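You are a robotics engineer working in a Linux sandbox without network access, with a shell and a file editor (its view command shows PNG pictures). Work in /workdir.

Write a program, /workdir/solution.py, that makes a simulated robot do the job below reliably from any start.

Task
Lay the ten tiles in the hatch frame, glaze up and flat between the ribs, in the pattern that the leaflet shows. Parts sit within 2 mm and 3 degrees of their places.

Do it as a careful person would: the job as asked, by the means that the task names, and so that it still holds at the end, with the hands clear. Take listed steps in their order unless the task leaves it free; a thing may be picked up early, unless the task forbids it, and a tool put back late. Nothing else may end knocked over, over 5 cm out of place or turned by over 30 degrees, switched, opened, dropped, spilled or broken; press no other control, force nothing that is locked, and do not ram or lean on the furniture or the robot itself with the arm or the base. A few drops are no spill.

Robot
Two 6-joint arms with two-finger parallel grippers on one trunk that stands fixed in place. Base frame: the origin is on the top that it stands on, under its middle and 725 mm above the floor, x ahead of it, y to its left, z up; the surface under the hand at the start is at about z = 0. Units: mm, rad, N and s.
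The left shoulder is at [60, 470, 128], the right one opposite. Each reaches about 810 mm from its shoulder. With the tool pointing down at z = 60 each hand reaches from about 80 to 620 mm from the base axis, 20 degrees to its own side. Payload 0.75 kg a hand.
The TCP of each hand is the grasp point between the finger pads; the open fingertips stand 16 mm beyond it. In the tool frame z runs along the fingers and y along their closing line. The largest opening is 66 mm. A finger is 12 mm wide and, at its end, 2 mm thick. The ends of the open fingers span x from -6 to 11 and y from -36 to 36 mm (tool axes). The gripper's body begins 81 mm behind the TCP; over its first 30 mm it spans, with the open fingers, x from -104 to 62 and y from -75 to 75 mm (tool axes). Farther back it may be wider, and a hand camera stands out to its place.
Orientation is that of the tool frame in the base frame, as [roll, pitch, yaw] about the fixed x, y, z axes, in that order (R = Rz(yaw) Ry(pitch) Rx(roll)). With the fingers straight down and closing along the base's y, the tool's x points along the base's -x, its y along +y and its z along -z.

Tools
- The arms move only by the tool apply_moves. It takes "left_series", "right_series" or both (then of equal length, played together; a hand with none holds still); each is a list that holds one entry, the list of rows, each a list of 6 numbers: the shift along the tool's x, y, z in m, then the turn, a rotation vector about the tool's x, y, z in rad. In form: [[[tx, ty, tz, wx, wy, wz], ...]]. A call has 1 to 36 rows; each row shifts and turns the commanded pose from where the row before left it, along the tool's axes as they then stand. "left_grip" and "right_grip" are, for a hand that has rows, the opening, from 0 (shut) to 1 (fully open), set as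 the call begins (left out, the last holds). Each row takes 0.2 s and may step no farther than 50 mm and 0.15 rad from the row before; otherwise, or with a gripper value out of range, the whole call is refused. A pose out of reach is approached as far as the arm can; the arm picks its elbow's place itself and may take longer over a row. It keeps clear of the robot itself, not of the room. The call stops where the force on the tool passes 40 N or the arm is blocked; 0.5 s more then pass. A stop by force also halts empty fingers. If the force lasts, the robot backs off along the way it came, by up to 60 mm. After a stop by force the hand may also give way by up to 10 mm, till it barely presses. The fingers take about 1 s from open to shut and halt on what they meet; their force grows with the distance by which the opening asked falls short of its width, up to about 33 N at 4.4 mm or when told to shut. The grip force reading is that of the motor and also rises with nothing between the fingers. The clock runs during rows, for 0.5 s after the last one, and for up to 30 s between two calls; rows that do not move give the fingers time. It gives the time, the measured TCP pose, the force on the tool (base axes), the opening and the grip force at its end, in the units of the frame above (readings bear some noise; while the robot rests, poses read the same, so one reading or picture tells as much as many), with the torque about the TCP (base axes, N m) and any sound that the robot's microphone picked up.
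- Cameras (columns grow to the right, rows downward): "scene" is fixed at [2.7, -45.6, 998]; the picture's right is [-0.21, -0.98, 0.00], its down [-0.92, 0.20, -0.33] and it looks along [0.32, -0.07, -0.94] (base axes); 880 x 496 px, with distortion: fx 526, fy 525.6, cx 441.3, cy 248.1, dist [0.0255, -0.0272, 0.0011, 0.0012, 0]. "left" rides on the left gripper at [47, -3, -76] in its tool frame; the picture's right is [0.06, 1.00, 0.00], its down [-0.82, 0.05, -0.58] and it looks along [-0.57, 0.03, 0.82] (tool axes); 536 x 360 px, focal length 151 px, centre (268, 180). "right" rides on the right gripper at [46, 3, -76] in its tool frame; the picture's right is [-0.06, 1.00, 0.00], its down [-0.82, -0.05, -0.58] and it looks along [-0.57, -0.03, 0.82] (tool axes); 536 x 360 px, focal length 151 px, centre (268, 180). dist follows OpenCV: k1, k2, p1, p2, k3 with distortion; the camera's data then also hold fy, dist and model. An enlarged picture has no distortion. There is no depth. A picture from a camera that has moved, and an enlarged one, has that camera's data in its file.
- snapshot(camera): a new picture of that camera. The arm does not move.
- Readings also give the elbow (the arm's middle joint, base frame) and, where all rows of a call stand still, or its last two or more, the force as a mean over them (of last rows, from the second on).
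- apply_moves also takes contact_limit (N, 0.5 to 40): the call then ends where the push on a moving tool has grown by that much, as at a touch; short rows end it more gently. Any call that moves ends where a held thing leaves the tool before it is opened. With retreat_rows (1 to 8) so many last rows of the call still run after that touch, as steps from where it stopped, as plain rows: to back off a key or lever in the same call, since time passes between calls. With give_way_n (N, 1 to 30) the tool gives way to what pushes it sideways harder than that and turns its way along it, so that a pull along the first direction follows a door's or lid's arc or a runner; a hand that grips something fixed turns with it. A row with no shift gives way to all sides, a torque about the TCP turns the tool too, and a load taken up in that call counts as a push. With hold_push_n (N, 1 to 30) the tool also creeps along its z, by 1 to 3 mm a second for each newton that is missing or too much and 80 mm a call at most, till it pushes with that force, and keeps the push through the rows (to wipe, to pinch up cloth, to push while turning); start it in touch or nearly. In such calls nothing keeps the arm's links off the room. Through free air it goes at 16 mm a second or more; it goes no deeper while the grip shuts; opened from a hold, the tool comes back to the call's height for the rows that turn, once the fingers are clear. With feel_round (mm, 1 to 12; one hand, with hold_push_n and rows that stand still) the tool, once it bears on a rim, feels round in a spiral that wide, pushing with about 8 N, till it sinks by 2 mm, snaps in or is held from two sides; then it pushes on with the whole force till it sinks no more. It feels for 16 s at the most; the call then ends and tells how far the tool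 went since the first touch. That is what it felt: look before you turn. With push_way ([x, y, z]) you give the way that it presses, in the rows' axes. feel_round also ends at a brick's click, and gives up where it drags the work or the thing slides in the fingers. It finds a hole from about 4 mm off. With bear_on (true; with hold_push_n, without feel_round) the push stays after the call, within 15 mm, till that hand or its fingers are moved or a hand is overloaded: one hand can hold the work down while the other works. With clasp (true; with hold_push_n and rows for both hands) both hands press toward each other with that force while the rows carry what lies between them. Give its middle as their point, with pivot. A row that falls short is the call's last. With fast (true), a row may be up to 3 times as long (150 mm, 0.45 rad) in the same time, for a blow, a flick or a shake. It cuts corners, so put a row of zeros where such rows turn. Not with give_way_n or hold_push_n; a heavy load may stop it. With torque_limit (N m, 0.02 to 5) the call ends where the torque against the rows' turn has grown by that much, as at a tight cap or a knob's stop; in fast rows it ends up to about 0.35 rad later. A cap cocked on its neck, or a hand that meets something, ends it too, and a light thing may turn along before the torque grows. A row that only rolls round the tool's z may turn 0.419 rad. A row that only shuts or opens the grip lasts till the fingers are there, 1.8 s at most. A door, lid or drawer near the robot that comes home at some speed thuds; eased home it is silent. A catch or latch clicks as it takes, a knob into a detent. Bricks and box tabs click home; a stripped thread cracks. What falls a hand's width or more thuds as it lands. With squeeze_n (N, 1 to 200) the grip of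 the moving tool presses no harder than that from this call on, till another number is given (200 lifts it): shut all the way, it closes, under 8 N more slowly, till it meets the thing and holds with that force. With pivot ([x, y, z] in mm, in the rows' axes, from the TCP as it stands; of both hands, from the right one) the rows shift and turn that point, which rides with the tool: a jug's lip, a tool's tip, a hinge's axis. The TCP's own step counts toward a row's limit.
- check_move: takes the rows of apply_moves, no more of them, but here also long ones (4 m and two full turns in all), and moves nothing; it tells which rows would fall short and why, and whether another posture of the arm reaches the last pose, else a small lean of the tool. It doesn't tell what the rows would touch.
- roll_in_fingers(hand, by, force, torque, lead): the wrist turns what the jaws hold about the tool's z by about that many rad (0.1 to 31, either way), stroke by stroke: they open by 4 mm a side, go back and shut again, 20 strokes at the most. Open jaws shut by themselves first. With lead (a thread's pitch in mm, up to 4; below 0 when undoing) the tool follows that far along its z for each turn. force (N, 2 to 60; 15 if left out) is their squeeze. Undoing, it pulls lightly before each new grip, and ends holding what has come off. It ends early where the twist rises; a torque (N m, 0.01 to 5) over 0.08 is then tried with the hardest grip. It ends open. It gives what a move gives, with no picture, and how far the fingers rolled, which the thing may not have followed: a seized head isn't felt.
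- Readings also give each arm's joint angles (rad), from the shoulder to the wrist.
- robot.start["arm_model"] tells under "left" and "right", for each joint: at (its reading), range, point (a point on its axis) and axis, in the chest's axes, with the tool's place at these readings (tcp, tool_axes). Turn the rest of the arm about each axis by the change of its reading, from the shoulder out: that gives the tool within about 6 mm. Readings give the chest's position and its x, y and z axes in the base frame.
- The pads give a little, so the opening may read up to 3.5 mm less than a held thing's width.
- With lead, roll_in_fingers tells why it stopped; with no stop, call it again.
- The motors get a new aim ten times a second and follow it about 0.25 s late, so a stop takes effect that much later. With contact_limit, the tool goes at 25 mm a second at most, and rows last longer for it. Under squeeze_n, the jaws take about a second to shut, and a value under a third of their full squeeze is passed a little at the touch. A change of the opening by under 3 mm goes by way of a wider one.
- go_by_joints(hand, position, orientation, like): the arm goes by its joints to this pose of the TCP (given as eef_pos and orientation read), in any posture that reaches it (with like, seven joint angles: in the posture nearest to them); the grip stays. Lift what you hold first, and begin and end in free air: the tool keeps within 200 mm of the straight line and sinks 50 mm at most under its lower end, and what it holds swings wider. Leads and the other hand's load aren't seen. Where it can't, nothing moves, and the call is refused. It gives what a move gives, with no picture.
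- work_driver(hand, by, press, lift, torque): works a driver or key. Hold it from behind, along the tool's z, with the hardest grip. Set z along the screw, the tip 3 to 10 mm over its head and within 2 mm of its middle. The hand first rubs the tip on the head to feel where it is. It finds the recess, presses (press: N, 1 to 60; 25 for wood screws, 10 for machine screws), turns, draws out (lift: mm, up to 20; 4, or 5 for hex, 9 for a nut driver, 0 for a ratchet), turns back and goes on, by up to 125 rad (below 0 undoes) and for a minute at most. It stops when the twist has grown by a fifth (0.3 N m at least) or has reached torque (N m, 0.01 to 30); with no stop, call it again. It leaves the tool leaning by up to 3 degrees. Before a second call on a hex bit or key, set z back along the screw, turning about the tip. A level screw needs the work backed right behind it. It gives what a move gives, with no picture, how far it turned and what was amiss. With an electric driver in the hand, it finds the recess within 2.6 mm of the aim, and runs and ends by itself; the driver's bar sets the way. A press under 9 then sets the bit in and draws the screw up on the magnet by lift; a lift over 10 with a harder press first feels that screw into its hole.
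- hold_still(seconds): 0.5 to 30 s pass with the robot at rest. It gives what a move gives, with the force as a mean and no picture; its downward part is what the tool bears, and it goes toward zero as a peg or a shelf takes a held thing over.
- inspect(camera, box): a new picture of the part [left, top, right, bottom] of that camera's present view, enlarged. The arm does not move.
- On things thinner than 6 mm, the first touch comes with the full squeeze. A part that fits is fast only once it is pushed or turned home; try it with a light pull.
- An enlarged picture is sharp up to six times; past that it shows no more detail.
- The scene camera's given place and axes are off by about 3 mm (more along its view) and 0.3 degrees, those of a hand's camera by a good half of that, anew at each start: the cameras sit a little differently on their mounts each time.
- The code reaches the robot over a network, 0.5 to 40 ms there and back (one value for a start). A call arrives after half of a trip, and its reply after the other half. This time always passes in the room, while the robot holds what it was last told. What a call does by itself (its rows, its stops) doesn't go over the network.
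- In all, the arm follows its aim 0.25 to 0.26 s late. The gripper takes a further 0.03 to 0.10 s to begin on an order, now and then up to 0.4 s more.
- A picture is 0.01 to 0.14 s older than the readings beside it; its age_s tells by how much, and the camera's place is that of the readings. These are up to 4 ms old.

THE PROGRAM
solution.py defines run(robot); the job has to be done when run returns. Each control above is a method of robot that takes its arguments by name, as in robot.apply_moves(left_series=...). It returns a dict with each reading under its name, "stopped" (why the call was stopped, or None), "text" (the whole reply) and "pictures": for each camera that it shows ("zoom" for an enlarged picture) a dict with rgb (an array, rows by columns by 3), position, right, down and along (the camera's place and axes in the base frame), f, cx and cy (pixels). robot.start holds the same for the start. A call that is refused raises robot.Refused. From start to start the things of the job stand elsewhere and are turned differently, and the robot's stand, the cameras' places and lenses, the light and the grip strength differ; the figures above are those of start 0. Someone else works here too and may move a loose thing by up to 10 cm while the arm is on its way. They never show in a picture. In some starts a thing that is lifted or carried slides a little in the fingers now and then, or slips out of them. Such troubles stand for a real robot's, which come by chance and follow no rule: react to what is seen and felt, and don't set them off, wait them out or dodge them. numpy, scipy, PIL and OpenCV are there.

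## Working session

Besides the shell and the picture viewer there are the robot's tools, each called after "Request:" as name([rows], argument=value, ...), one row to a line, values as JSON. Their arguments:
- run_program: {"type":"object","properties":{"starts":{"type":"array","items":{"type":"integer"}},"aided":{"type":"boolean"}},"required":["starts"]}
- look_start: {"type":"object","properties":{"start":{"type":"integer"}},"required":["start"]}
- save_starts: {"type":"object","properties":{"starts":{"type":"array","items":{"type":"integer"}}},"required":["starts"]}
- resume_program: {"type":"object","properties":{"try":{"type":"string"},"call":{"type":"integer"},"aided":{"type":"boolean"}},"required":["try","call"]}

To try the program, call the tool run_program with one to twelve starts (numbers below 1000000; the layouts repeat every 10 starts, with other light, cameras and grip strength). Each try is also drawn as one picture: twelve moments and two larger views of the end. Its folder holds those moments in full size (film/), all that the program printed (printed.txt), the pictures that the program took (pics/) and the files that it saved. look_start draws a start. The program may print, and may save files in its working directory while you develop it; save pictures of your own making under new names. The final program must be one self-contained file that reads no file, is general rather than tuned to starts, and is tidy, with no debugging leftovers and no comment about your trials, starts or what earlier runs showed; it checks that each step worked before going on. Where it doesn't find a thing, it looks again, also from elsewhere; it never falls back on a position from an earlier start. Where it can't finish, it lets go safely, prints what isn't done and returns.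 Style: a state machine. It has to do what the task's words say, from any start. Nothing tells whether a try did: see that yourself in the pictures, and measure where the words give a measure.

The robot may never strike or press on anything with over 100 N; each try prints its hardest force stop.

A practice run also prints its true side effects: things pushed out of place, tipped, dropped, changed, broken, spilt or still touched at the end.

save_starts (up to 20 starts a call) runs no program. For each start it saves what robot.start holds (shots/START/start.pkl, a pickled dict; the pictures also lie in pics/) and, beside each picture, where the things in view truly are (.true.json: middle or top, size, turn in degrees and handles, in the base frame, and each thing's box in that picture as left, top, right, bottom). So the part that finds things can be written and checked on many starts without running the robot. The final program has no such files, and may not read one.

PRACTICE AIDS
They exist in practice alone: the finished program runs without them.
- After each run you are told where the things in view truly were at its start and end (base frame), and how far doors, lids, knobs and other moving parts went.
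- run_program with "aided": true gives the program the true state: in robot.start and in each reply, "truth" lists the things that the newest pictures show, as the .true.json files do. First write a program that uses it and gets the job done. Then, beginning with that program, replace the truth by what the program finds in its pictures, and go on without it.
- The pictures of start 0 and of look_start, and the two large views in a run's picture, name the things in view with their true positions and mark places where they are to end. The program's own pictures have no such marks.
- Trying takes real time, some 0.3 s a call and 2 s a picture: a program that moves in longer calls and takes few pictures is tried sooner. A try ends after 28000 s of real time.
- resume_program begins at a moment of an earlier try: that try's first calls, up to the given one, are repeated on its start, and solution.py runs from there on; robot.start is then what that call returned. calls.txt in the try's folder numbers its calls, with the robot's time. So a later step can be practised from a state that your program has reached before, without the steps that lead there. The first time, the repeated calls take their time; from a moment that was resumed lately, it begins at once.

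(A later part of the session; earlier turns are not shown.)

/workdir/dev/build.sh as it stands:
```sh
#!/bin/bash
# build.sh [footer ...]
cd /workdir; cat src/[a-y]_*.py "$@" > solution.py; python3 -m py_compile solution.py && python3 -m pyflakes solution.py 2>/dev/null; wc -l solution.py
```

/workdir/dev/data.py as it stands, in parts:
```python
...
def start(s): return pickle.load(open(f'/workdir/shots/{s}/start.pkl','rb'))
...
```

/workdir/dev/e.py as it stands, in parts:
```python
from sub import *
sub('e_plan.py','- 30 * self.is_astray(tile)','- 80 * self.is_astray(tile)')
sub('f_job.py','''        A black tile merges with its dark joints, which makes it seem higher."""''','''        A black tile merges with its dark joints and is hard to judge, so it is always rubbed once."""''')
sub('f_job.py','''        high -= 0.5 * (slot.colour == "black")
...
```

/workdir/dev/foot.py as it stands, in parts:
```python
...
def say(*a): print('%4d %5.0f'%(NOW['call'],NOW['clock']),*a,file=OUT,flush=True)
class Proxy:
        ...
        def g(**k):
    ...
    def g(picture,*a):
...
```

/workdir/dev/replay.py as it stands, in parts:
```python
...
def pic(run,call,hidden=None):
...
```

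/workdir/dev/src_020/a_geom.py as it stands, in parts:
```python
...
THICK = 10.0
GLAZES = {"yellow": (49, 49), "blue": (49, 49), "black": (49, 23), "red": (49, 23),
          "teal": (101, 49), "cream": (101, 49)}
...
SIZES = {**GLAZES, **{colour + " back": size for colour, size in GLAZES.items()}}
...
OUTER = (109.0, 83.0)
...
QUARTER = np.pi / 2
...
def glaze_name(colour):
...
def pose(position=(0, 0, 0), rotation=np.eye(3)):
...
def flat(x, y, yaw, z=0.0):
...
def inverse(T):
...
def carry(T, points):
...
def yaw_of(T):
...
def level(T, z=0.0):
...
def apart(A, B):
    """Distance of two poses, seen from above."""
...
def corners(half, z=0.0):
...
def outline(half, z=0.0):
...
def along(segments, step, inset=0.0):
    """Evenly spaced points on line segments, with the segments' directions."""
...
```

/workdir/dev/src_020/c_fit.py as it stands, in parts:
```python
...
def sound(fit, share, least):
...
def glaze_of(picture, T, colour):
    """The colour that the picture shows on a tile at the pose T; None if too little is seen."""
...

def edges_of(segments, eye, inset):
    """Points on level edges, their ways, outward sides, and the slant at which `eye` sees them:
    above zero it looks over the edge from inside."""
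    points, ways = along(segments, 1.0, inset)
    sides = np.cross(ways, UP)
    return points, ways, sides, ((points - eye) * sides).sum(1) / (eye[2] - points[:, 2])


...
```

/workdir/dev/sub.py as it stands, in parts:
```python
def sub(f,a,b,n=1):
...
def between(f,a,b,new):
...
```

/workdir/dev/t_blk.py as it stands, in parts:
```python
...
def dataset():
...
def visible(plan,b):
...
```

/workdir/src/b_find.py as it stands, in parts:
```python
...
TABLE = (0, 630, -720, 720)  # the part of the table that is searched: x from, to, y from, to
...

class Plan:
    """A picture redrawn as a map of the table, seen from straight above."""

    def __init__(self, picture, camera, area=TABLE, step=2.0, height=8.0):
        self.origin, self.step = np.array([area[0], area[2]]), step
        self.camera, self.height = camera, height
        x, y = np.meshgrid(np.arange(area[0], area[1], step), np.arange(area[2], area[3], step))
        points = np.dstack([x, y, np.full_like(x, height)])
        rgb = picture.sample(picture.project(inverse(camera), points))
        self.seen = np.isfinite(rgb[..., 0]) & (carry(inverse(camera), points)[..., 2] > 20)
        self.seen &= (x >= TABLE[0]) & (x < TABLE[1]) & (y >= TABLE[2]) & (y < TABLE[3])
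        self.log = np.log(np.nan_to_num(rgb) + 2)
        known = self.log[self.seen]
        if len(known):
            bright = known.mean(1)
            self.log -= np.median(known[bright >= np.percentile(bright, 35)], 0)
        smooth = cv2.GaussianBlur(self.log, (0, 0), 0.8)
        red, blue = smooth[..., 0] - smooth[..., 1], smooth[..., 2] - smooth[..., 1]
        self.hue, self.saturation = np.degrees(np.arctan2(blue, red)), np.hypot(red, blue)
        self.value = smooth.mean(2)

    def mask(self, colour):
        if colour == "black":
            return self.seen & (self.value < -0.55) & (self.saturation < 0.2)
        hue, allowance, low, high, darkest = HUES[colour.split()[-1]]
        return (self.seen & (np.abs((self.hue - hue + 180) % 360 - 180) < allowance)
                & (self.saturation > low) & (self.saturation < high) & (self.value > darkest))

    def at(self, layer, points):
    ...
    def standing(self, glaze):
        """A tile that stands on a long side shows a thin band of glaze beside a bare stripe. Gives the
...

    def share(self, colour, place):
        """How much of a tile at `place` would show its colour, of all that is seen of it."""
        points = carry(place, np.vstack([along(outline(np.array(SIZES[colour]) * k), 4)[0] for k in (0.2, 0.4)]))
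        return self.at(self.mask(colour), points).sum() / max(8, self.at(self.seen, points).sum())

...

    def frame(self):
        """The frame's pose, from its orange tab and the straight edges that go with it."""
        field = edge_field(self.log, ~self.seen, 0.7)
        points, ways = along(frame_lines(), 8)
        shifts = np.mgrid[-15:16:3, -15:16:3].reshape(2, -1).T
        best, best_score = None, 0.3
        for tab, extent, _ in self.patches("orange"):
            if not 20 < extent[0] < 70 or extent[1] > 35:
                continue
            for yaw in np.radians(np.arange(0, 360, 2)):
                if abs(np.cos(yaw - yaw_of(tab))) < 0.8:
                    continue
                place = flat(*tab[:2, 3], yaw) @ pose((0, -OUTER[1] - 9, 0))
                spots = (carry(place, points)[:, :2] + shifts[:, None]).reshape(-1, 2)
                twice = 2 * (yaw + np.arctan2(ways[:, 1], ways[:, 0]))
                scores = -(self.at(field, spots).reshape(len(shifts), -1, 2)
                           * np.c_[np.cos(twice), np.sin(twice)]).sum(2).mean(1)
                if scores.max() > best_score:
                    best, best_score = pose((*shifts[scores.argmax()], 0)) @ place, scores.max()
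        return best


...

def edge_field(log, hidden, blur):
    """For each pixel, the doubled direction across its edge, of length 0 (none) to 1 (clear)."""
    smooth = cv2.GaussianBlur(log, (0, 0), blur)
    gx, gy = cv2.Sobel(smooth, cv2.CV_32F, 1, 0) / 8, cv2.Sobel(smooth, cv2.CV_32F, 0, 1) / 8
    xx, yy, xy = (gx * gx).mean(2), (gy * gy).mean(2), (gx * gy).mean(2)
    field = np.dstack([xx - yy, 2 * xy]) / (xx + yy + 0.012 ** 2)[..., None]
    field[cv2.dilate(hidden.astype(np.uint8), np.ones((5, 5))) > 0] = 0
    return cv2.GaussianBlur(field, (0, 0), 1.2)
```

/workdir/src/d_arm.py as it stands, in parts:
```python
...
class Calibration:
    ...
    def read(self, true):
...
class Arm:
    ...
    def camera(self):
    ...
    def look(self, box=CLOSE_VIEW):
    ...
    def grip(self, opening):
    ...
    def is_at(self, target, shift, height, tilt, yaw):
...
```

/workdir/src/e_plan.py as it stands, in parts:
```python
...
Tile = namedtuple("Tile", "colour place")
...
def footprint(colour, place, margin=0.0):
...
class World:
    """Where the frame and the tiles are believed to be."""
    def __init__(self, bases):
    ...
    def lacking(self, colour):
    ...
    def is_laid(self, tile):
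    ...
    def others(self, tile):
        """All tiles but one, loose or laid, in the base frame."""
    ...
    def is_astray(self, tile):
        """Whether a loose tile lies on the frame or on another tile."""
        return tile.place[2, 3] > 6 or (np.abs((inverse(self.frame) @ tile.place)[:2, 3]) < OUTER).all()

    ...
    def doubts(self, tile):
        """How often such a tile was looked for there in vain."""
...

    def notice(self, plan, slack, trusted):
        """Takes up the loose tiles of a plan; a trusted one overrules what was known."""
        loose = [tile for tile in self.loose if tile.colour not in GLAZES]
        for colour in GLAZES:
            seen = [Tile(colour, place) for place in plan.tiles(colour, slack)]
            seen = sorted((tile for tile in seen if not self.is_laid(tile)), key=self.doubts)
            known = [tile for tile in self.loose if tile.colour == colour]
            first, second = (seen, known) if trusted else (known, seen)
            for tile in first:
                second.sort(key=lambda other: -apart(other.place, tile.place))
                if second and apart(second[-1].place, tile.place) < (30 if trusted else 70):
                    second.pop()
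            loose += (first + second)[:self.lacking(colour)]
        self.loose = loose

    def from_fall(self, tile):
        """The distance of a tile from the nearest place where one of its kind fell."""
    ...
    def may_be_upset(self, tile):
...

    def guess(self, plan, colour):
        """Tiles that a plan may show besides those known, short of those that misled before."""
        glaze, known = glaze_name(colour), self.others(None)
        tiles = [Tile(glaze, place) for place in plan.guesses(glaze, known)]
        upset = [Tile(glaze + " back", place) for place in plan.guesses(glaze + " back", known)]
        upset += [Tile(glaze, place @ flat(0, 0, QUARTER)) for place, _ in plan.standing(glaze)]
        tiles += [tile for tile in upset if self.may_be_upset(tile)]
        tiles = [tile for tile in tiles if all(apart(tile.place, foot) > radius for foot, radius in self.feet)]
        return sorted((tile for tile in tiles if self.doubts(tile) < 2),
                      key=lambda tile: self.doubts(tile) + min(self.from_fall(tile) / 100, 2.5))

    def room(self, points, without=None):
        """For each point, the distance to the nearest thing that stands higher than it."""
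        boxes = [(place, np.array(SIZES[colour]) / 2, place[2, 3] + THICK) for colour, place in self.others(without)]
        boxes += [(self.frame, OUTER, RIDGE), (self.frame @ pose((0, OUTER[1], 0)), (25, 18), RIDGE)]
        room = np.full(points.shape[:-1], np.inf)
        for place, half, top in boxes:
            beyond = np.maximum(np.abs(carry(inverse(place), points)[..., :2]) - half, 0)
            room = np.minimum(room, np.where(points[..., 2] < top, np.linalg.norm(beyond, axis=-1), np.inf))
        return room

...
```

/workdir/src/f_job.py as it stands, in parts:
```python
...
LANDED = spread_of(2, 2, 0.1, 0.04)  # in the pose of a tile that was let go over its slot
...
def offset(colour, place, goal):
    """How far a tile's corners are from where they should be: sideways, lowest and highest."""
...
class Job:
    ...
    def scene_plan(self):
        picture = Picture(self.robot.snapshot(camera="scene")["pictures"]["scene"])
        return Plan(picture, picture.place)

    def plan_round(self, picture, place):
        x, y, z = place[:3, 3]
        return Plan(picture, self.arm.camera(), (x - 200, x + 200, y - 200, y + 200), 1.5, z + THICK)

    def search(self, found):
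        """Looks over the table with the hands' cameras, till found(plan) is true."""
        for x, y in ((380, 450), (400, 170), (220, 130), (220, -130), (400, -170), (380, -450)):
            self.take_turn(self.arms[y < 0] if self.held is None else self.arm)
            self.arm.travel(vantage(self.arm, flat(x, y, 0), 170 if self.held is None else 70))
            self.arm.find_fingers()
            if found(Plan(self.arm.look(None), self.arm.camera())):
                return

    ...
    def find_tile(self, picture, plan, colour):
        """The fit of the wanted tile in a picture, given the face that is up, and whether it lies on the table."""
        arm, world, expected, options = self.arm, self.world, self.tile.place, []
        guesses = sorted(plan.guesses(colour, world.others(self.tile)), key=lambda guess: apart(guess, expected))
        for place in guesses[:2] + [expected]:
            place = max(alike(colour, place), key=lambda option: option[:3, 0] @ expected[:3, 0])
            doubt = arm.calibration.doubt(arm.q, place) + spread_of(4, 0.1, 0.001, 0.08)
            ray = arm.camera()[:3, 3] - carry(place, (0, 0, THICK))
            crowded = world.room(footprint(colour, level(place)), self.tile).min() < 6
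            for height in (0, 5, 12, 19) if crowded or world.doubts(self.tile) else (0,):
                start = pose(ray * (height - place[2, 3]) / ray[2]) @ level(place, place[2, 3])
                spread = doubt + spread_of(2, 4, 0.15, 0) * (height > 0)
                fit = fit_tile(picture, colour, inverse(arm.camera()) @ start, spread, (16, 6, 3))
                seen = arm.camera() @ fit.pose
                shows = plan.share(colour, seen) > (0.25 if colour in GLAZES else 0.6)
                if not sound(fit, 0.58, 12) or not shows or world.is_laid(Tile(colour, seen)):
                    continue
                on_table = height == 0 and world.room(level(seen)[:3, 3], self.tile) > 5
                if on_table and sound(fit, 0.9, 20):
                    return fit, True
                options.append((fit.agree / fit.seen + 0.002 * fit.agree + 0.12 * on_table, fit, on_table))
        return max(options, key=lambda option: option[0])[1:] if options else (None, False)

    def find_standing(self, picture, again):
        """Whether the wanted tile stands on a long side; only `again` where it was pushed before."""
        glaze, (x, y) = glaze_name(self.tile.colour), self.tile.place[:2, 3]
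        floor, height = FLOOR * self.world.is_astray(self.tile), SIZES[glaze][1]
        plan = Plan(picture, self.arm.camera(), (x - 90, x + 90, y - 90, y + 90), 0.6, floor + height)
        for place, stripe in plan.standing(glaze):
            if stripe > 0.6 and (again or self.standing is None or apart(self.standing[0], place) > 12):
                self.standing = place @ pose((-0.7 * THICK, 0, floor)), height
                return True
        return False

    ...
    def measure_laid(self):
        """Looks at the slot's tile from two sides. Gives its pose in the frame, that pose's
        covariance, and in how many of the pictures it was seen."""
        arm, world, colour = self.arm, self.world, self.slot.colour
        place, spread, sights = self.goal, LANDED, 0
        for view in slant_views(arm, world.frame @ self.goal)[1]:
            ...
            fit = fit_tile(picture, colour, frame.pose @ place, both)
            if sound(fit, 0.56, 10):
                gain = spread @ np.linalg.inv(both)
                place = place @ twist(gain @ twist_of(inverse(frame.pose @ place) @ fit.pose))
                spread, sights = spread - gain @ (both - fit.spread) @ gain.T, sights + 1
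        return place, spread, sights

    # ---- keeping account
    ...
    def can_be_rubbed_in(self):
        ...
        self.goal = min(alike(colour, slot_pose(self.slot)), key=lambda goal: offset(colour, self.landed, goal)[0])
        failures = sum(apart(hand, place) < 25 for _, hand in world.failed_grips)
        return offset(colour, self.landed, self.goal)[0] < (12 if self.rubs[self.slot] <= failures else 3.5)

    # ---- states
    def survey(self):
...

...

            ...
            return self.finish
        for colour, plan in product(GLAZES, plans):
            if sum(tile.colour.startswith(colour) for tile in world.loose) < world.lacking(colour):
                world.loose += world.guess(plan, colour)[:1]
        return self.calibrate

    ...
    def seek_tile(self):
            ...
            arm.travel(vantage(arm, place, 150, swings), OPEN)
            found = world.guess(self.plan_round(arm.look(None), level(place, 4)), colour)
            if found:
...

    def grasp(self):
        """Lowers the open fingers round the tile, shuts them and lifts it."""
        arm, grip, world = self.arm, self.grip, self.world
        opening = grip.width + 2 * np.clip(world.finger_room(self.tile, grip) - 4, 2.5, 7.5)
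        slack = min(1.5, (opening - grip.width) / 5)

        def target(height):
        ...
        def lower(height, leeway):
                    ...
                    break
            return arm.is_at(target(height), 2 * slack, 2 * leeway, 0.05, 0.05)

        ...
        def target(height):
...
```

```bash
cd /workdir/dev; cp -r ../src src_024; cat sub.py; python3 - <<'E'
from sub import *
sub('b_find.py','''    def __init__(self, picture, camera, area=TABLE, step=2.0, height=8.0):''','''    def __init__(self, picture, camera, frame, area=TABLE, step=2.0, height=8.0):''')
sub('b_find.py','''        self.log = np.log(np.nan_to_num(rgb) + 2)
''','''        self.on_frame = np.zeros_like(self.seen) if frame is None else over_frame(frame, points)
        self.log = np.log(np.nan_to_num(rgb) + 2)
''')
sub('b_find.py','''        self.value = smooth.mean(2)

''','''        self.value = smooth.mean(2)
        self.sharp = edge_field(self.log, ~self.seen, 0.7, 0.06)

''')
sub('b_find.py','''        if colour == "black":
            return self.seen & (self.value < -0.55) & (self.saturation < 0.2)
''','''        if colour == "black":  # the frame's floor is darker than the table
            return self.seen & (self.value < np.where(self.on_frame, -0.77, -0.55)) & (self.saturation < 0.2)
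''')
sub('b_find.py','''class Plan:''','''def over_frame(frame, points):
    return (np.abs(carry(inverse(frame), points)[..., :2]) < OUTER).all(-1)


class Plan:''')
between('b_find.py','    def share(self, colour, place):','    def frame(self):','''    def outlines(self, yaw):
        """For each cell, how much sharp edges round a grey face speak for a black tile there, or against it.
        That also holds where the tile mirrors a lamp, but not on the frame, whose ribs look the same."""
        reach = int(30 / self.step)
        kernel = np.zeros((2 * reach + 1,) * 2, np.float32)
        for sign, side in zip((-1, 1, -1, 1), outline(np.array(SIZES["black"]) / 2)):
            cells = np.round(carry(flat(0, 0, yaw), along([side], 1, 2)[0]) / self.step).astype(int) + reach
            np.add.at(kernel, (cells[:, 1], cells[:, 0]), sign / 4 / len(cells))
        edges = cv2.filter2D(self.sharp @ np.float32([np.cos(2 * yaw), np.sin(2 * yaw)]), -1, kernel)
        tinted = cv2.blur(np.float32(self.seen & (self.saturation > 0.2)), (reach, reach))
        return 2.5 * (edges - 0.5 * tinted - 0.35) * ~self.on_frame

    def shows(self, colour, place):
        """Whether enough of what is seen of a tile at `place` has its colour, or a black one has its outline."""
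        points = carry(place, np.vstack([along(outline(np.array(SIZES[colour]) * k), 4)[0] for k in (0.2, 0.4)]))
        share = self.at(self.mask(colour), points).sum() / max(8, self.at(self.seen, points).sum())
        return (share > (0.25 if colour in GLAZES else 0.6)
                or colour == "black" and self.at(self.outlines(yaw_of(place)), place[None, :3, 3])[0] > 0.25)

    def guesses(self, colour, known):
        """Poses at which a tile best covers what shows of its colour, apart from the `known` tiles,
        each with a score. This also finds one that gleams, is cut off or lies against others."""
        def box(place, margin):
            points = carry(place, corners(np.array(SIZES[colour]) / 2 + margin))[:, :2]
            return np.round(points / self.step).astype(np.int32)

        layer = np.where(self.seen, self.mask(colour), 0.3).astype(np.float32)
        unclaimed = np.ones_like(layer)
        for other, place in known:
            if other == colour:
                cv2.fillConvexPoly(layer, box(pose((*-self.origin, 0)) @ place, 2), 0.2)
            if SIZES[other] == SIZES[colour]:
                cv2.fillConvexPoly(unclaimed, box(pose((*-self.origin, 0)) @ place, 5), 0)
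        reach, scores = int(70 / self.step), []
        yaws = np.arange(24) * np.pi / 24
        for yaw in yaws:
            inner, outer = (cv2.fillConvexPoly(np.zeros((2 * reach + 1,) * 2, np.float32),
                                               box(flat(0, 0, yaw), margin) + reach, 1) for margin in (0, 9))
            score = cv2.filter2D(layer, -1, inner / inner.sum() - (outer - inner) / (outer - inner).sum())
            scores.append(score + self.outlines(yaw) * unclaimed if colour == "black" else score)
        best, found = np.max(scores, 0), []
        while best.max() > 0.33 and len(found) < 3:
            row, column = np.unravel_index(best.argmax(), best.shape)
            yaw = yaws[np.argmax([score[row, column] for score in scores])]
            place = flat(*(self.origin + self.step * np.array([column, row])), yaw, self.height - THICK)
            found.append((place, best.max()))
            cv2.circle(best, (int(column), int(row)), int(0.6 * SIZES[colour][0] / self.step), 0, -1)
        return found

''')
sub('b_find.py','def edge_field(log, hidden, blur):','def edge_field(log, hidden, blur, faint=0.012):')
sub('b_find.py','(xx + yy + 0.012 ** 2)','(xx + yy + faint ** 2)')
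sub('e_plan.py','(np.abs((inverse(self.frame) @ tile.place)[:2, 3]) < OUTER).all()','over_frame(self.frame, tile.place[:3, 3])')
between('e_plan.py','    def guess(self, plan, colour):','    def room(self','''    def guess(self, plans, colour):
        """Tiles that some plans may show besides those known, the likeliest first, short of those that misled."""
        glaze, known, scored = glaze_name(colour), self.others(None), []
        for plan in plans:
            scored += [(Tile(glaze, place), score) for place, score in plan.guesses(glaze, known)]
            upset = [(Tile(glaze + " back", place), score) for place, score in plan.guesses(glaze + " back", known)]
            upset += [(Tile(glaze, place @ flat(0, 0, QUARTER)), 0.3) for place, _ in plan.standing(glaze)]
            scored += [(tile, score) for tile, score in upset if self.may_be_upset(tile)]
        scored.sort(key=lambda entry: self.doubts(entry[0]) + min(self.from_fall(entry[0]) / 100, 2.5) - entry[1])
        return [tile for tile, _ in scored
                if self.doubts(tile) < 2 and all(apart(tile.place, foot) > radius for foot, radius in self.feet)]

''')
sub('f_job.py','return Plan(picture, picture.place)','return Plan(picture, picture.place, self.world.frame)')
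sub('f_job.py','''        x, y, z = place[:3, 3]
        return Plan(picture, self.arm.camera(), (x - 200, x + 200, y - 200, y + 200), 1.5, z + THICK)
''','''        x, y, z = place[:3, 3]
        return Plan(picture, self.arm.camera(), self.world.frame, (x - 200, x + 200, y - 200, y + 200), 1.5, z + THICK)
''')
sub('f_job.py','Plan(self.arm.look(None), self.arm.camera())','Plan(self.arm.look(None), self.arm.camera(), self.world.frame)')
sub('f_job.py','Plan(picture, self.arm.camera(), (x - 90','Plan(picture, self.arm.camera(), None, (x - 90')
sub('f_job.py','''        guesses = sorted(plan.guesses(colour, world.others(self.tile)), key=lambda guess: apart(guess, expected))
        for place in guesses[:2] + [expected]:''','''        guesses = [place for place, _ in plan.guesses(colour, world.others(self.tile))]
        for place in sorted(guesses, key=lambda guess: apart(guess, expected))[:2] + [expected]:''')
sub('f_job.py','''                shows = plan.share(colour, seen) > (0.25 if colour in GLAZES else 0.6)
                if not sound(fit, 0.58, 12) or not shows or world.is_laid(Tile(colour, seen)):''','''                if not sound(fit, 0.58, 12) or not plan.shows(colour, seen) or world.is_laid(Tile(colour, seen)):''')
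sub('f_job.py','''        for colour, plan in product(GLAZES, plans):
            if sum(tile.colour.startswith(colour) for tile in world.loose) < world.lacking(colour):
                world.loose += world.guess(plan, colour)[:1]
''','''        for colour in GLAZES:
            for _ in range(world.lacking(colour) - sum(tile.colour.startswith(colour) for tile in world.loose)):
                world.loose += world.guess(plans, colour)[:1]
''')
sub('f_job.py','world.guess(self.plan_round(arm.look(None), level(place, 4)), colour)','world.guess([self.plan_round(arm.look(None), level(place, 4))], colour)')
# the empty slot
sub('f_job.py','''        covariance, and in how many of the pictures it was seen."""''','''        covariance, and in how many of the pictures it was seen. An empty slot has the outline of
        a black tile, so that must be dark from one side at least."""''')
sub('f_job.py','place, spread, sights = self.goal, LANDED, 0','place, spread, sights, present = self.goal, LANDED, 0, colour != "black"')
sub('f_job.py','''            if sound(fit, 0.56, 10):
                gain''','''            present = present or is_dark(picture, fit.pose)
            if sound(fit, 0.56, 10):
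                gain''')
sub('f_job.py','        return place, spread, sights\n','        return place, spread, sights if present else 0\n')
sub('c_fit.py','''def edges_of(''','''def is_dark(picture, T):
    """Whether the face of a black tile at the pose T is much darker than the picture as a whole."""
    face = glaze_of(picture, T, "black")
    return face is not None and face.mean() < 0.62 * np.median(picture.rgb[~picture.hidden].mean(1))


def edges_of(''')
E
awk 'length>120' ../src/*.py; grep -n "share(" ../src/*.py
```

```text
def sub(f,a,b,n=1):
    f='/workdir/src/'+f; s=open(f).read(); assert s.count(a)>=1,(f,a); assert n==0 or s.count(a)==n,(f,a,s.count(a)); open(f,'w').write(s.replace(a,b))
def between(f,a,b,new):
    f='/workdir/src/'+f; s=open(f).read(); assert s.count(a)==1,(a,s.count(a)); i=s.index(a); j=s.index(b,i); open(f,'w').write(s[:i]+new+s[j:])
```

```bash
cd /workdir/dev; python3 - <<'E'
from sub import *
sub('e_plan.py','''    def notice(self''','''    def failures(self, place):
        return sum(apart(hand, place) < 25 for _, hand in self.failed_grips)

    def notice(self''')
sub('f_job.py','''        failures = sum(apart(hand, place) < 25 for _, hand in world.failed_grips)
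        return offset(colour, self.landed, self.goal)[0] < (12 if self.rubs[self.slot] <= failures else 3.5)
''','''        limit = 12 if self.rubs[self.slot] <= world.failures(place) else 3.5
        return offset(colour, self.landed, self.goal)[0] < limit
''')
sub('f_job.py','''            crowded = world.room(footprint(colour, level(place)), self.tile).min() < 6
            for height in (0, 5, 12, 19) if crowded or world.doubts(self.tile) else (0,):''','''            crowded = world.room(footprint(colour, level(place)), self.tile).min() < 6
            for height in (0, 5, 12, 19) if crowded or world.doubts(self.tile) or world.failures(place) > 1 else (0,):''')
sub('f_job.py','''        """Lowers the open fingers round the tile, shuts them and lifts it."""''','''        """Lowers the open fingers round the tile, shuts them and lifts it. Where they were held up
        before, the tile may lie on something unseen, and a shallower grip will do."""''')
sub('f_job.py','''        slack = min(1.5, (opening - grip.width) / 5)
''','''        slack, shallower = min(1.5, (opening - grip.width) / 5), np.clip(world.failures(self.tile.place) - 1, 0, 4)
''')
sub('f_job.py','return arm.is_at(target(height), 2 * slack, 2 * leeway, 0.05, 0.05)','return arm.is_at(target(height), 2 * slack, 2 * leeway + shallower, 0.05, 0.05)')
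E
awk 'length>120' ../src/*.py
cat > t_blk3.py <<'E'
from t_blk import *
from multiprocessing import Pool
import collections,time
cv2.setNumThreads(1)
def one(v):
    p=pic(v['run'],v['call'],v['hidden']); t=time.process_time()
    if v['centre'] is None: plan=Plan(p,v['camera'],v['frame'])
    else: x,y=v['centre'][:2,3]; plan=Plan(p,v['camera'],v['frame'],(x-200,x+200,y-200,y+200),1.5,(14 if v['kind']=='seek' else 10))
    w=World([pose((60,470,128)),pose((60,-470,128))]); w.frame=v['frame']; w.loose=[Tile(*t) for t in v['loose'] if t[0]!='black']
    G=w.guess([plan],'black'); t=time.process_time()-t
    vis=[b for b in v['blacks'] if visible(plan,b)>.85 and apart(b,plan.camera)<(330 if v['kind']!='scene' else 2000)]
    C=collections.Counter(); k=v['kind']; C[k,'n']+=1; C[k,'cpu']+=t; notes=[]
    for b in vis:
        hit=[g for g in G if apart(g.place,b)<22]; C[k,'vis']+=1; C[k,'hit']+=bool(hit)
        if not hit: notes.append(('miss',v['run'],v['call'],k))
        elif k=='close':
            ok=plan.shows('black',hit[0].place); C[k,'shows']+=bool(ok)
            yaw=abs((yaw_of(hit[0].place)-yaw_of(b)+np.pi/2)%np.pi-np.pi/2)
            if apart(hit[0].place,b)>8 or yaw>.2: notes.append(('off',v['run'],v['call'],round(apart(hit[0].place,b)),round(yaw,2)))
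    ph=[g for g in G if all(apart(g.place,b)>35 for b in v['blacks'])]; C[k,'phantom']+=len(ph)
    if vis and G and G[0] in [g for g in ph if g is G[0]]: notes.append(('phantom first',v['run'],v['call'],k,G[0].place[:2,3].round()))
    return C,notes
D=dataset()
with Pool(4) as P: R=P.map(one,D)
print(sorted(sum((r[0] for r in R),collections.Counter()).items()))
for r in R:
    for n in r[1]: print(n)
E
sed -i 's/if vis and G and G\[0\] in \[g for g in ph if g is G\[0\]\]/if vis and G and any(g is G[0] for g in ph)/' t_blk3.py; time python3 t_blk3.py
```

```text
[(('close', 'cpu'), 17.72713365100002), (('close', 'hit'), 44), (('close', 'n'), 48), (('close', 'phantom'), 6), (('close', 'shows'), 44), (('close', 'vis'), 44), (('scene', 'cpu'), 10.890793162), (('scene', 'hit'), 22), (('scene', 'n'), 12), (('scene', 'phantom'), 12), (('scene', 'vis'), 24), (('search', 'cpu'), 63.92312145299997), (('search', 'hit'), 30), (('search', 'n'), 72), (('search', 'phantom'), 22), (('search', 'vis'), 30), (('seek', 'cpu'), 52.44143979899997), (('seek', 'hit'), 123), (('seek', 'n'), 144), (('seek', 'phantom'), 19), (('seek', 'vis'), 123)]
('miss', '025_start125', 83, 'scene')
('off', '025_start130', 42, 10, np.float64(0.0))
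('miss', '025_start130', 84, 'scene')
('off', '025_start136', 18, 8, np.float64(0.09))
('off', '025_start136', 29, 8, np.float64(0.04))
('off', '025_start136', 37, 11, np.float64(0.02))
('off', '025_start136', 48, 11, np.float64(0.02))
('off', '025_start137', 37, 11, np.float64(0.01))
('off', '025_start137', 51, 10, np.float64(0.01))
('off', '025_start138', 17, 13, np.float64(0.04))
('off', '025_start138', 28, 12, np.float64(0.04))
('off', '025_start2310', 17, 11, np.float64(0.08))
('off', '025_start2310', 28, 8, np.float64(0.05))
real	1m15.196s
user	2m26.326s
sys	0m1.999s
```

```bash
cd /workdir; cat dev/exp_flip.py
```

```text
# ======== development: turns tiles face down on purpose
ORDER=[2,3,4,5,8,1,0,6,7,9]; STOP_AFTER=6
MODE={2:'flip',3:'stand',4:'stand',5:'frame',8:'flip',1:'flip'}
TODO={SLOTS[k]:v for k,v in MODE.items()}; SLOTS[:]=[SLOTS[k] for k in ORDER]; SP={'mode':None}
_choose=Job.choose
def choose(self):
    w=self.world; waiting=[s for s in SLOTS if s not in w.laid and self.attempts[s]<ATTEMPTS]
    if not self.unchecked and (not waiting or SLOTS.index(waiting[0])>=STOP_AFTER): return self.finish
    if not self.unchecked and waiting[0] in TODO:
        self.slot=waiting[0]; best=(60,None)
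        for arm,t in product(self.arms,[t for t in w.loose if t.colour==self.slot.colour]):
            for g in grips(t.colour+' back'):
                if g.turning:
                    c=w.pick_cost(arm,t,g)
                    if TODO[self.slot]=='frame': c+=strain(arm,upended(Tile(t.colour,pose((*(w.frame[:2,3]-t.place[:2,3]),18))@t.place),g)[0]@g.hand)
                    if c<best[0]: best=(c,(arm,t,g))
        say('SPOIL',TODO[self.slot],best[0]); self.attempts[self.slot]+=1
        if best[1] is None or self.attempts[self.slot]>4: TODO.pop(self.slot); self.attempts[self.slot]=0
        else:
            arm,self.tile,self.grip=best[1]; self.direct=False; self.take_turn(arm); return self.approach
    return _choose(self)
choose.__name__='choose'; Job.choose=choose
_turn=Job.turn_over
def turn_over(self):
    SP['mode']=TODO.pop(self.slot,None)
    if SP['mode']: self.attempts[self.slot]=0; self.world.fallen.append(self.tile)
    if SP['mode']=='frame':
        at=self.world.frame@pose((RNG.uniform(-70,-50),RNG.uniform(-55,-45),0)); place=pose((*(at[:2,3]-self.tile.place[:2,3]),0))@level(self.tile.place)
        self.arm.travel(raised(place,40)@inverse(self.held))
        stood,edge,h=upended(Tile(self.tile.colour,place),self.grip); stood=raised(stood,8.4); self.standing=raised(edge,8.4),h
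        self.arm.go(raised(stood,30)@inverse(self.held),60); self.put_down(stood); return self.topple
    return _turn(self)
turn_over.__name__='turn_over'; Job.turn_over=turn_over
_topple=Job.topple
def topple(self):
    mode,SP['mode']=SP['mode'],None
    if mode=='stand':
        self.update_tile(level(self.standing[0])@flat(*RNG.uniform(-20,20,2),1.0)); self.standing=None; return self.seek_tile
    return _topple(self)
topple.__name__='topple'; Job.topple=topple
RNG=np.random.default_rng(3)
```

```bash
cd /workdir
python3 - <<'E'
a=open('dev/exp_trunk.py').read(); b=open('dev/exp_flip.py').read()
open('dev/exp_mix.py','w').write(f'''
_run=run
def run(robot):
    flip=int(abs(robot.start['pictures']['scene']['position'][0])*10)%3==0
    say('SPOIL','flip' if flip else 'trunk')
    exec({b!r} if flip else {a!r},globals()); _run(robot)
''')
E
dev/build.sh dev/foot.py dev/exp_mix.py
```

```text
2059 solution.py
```

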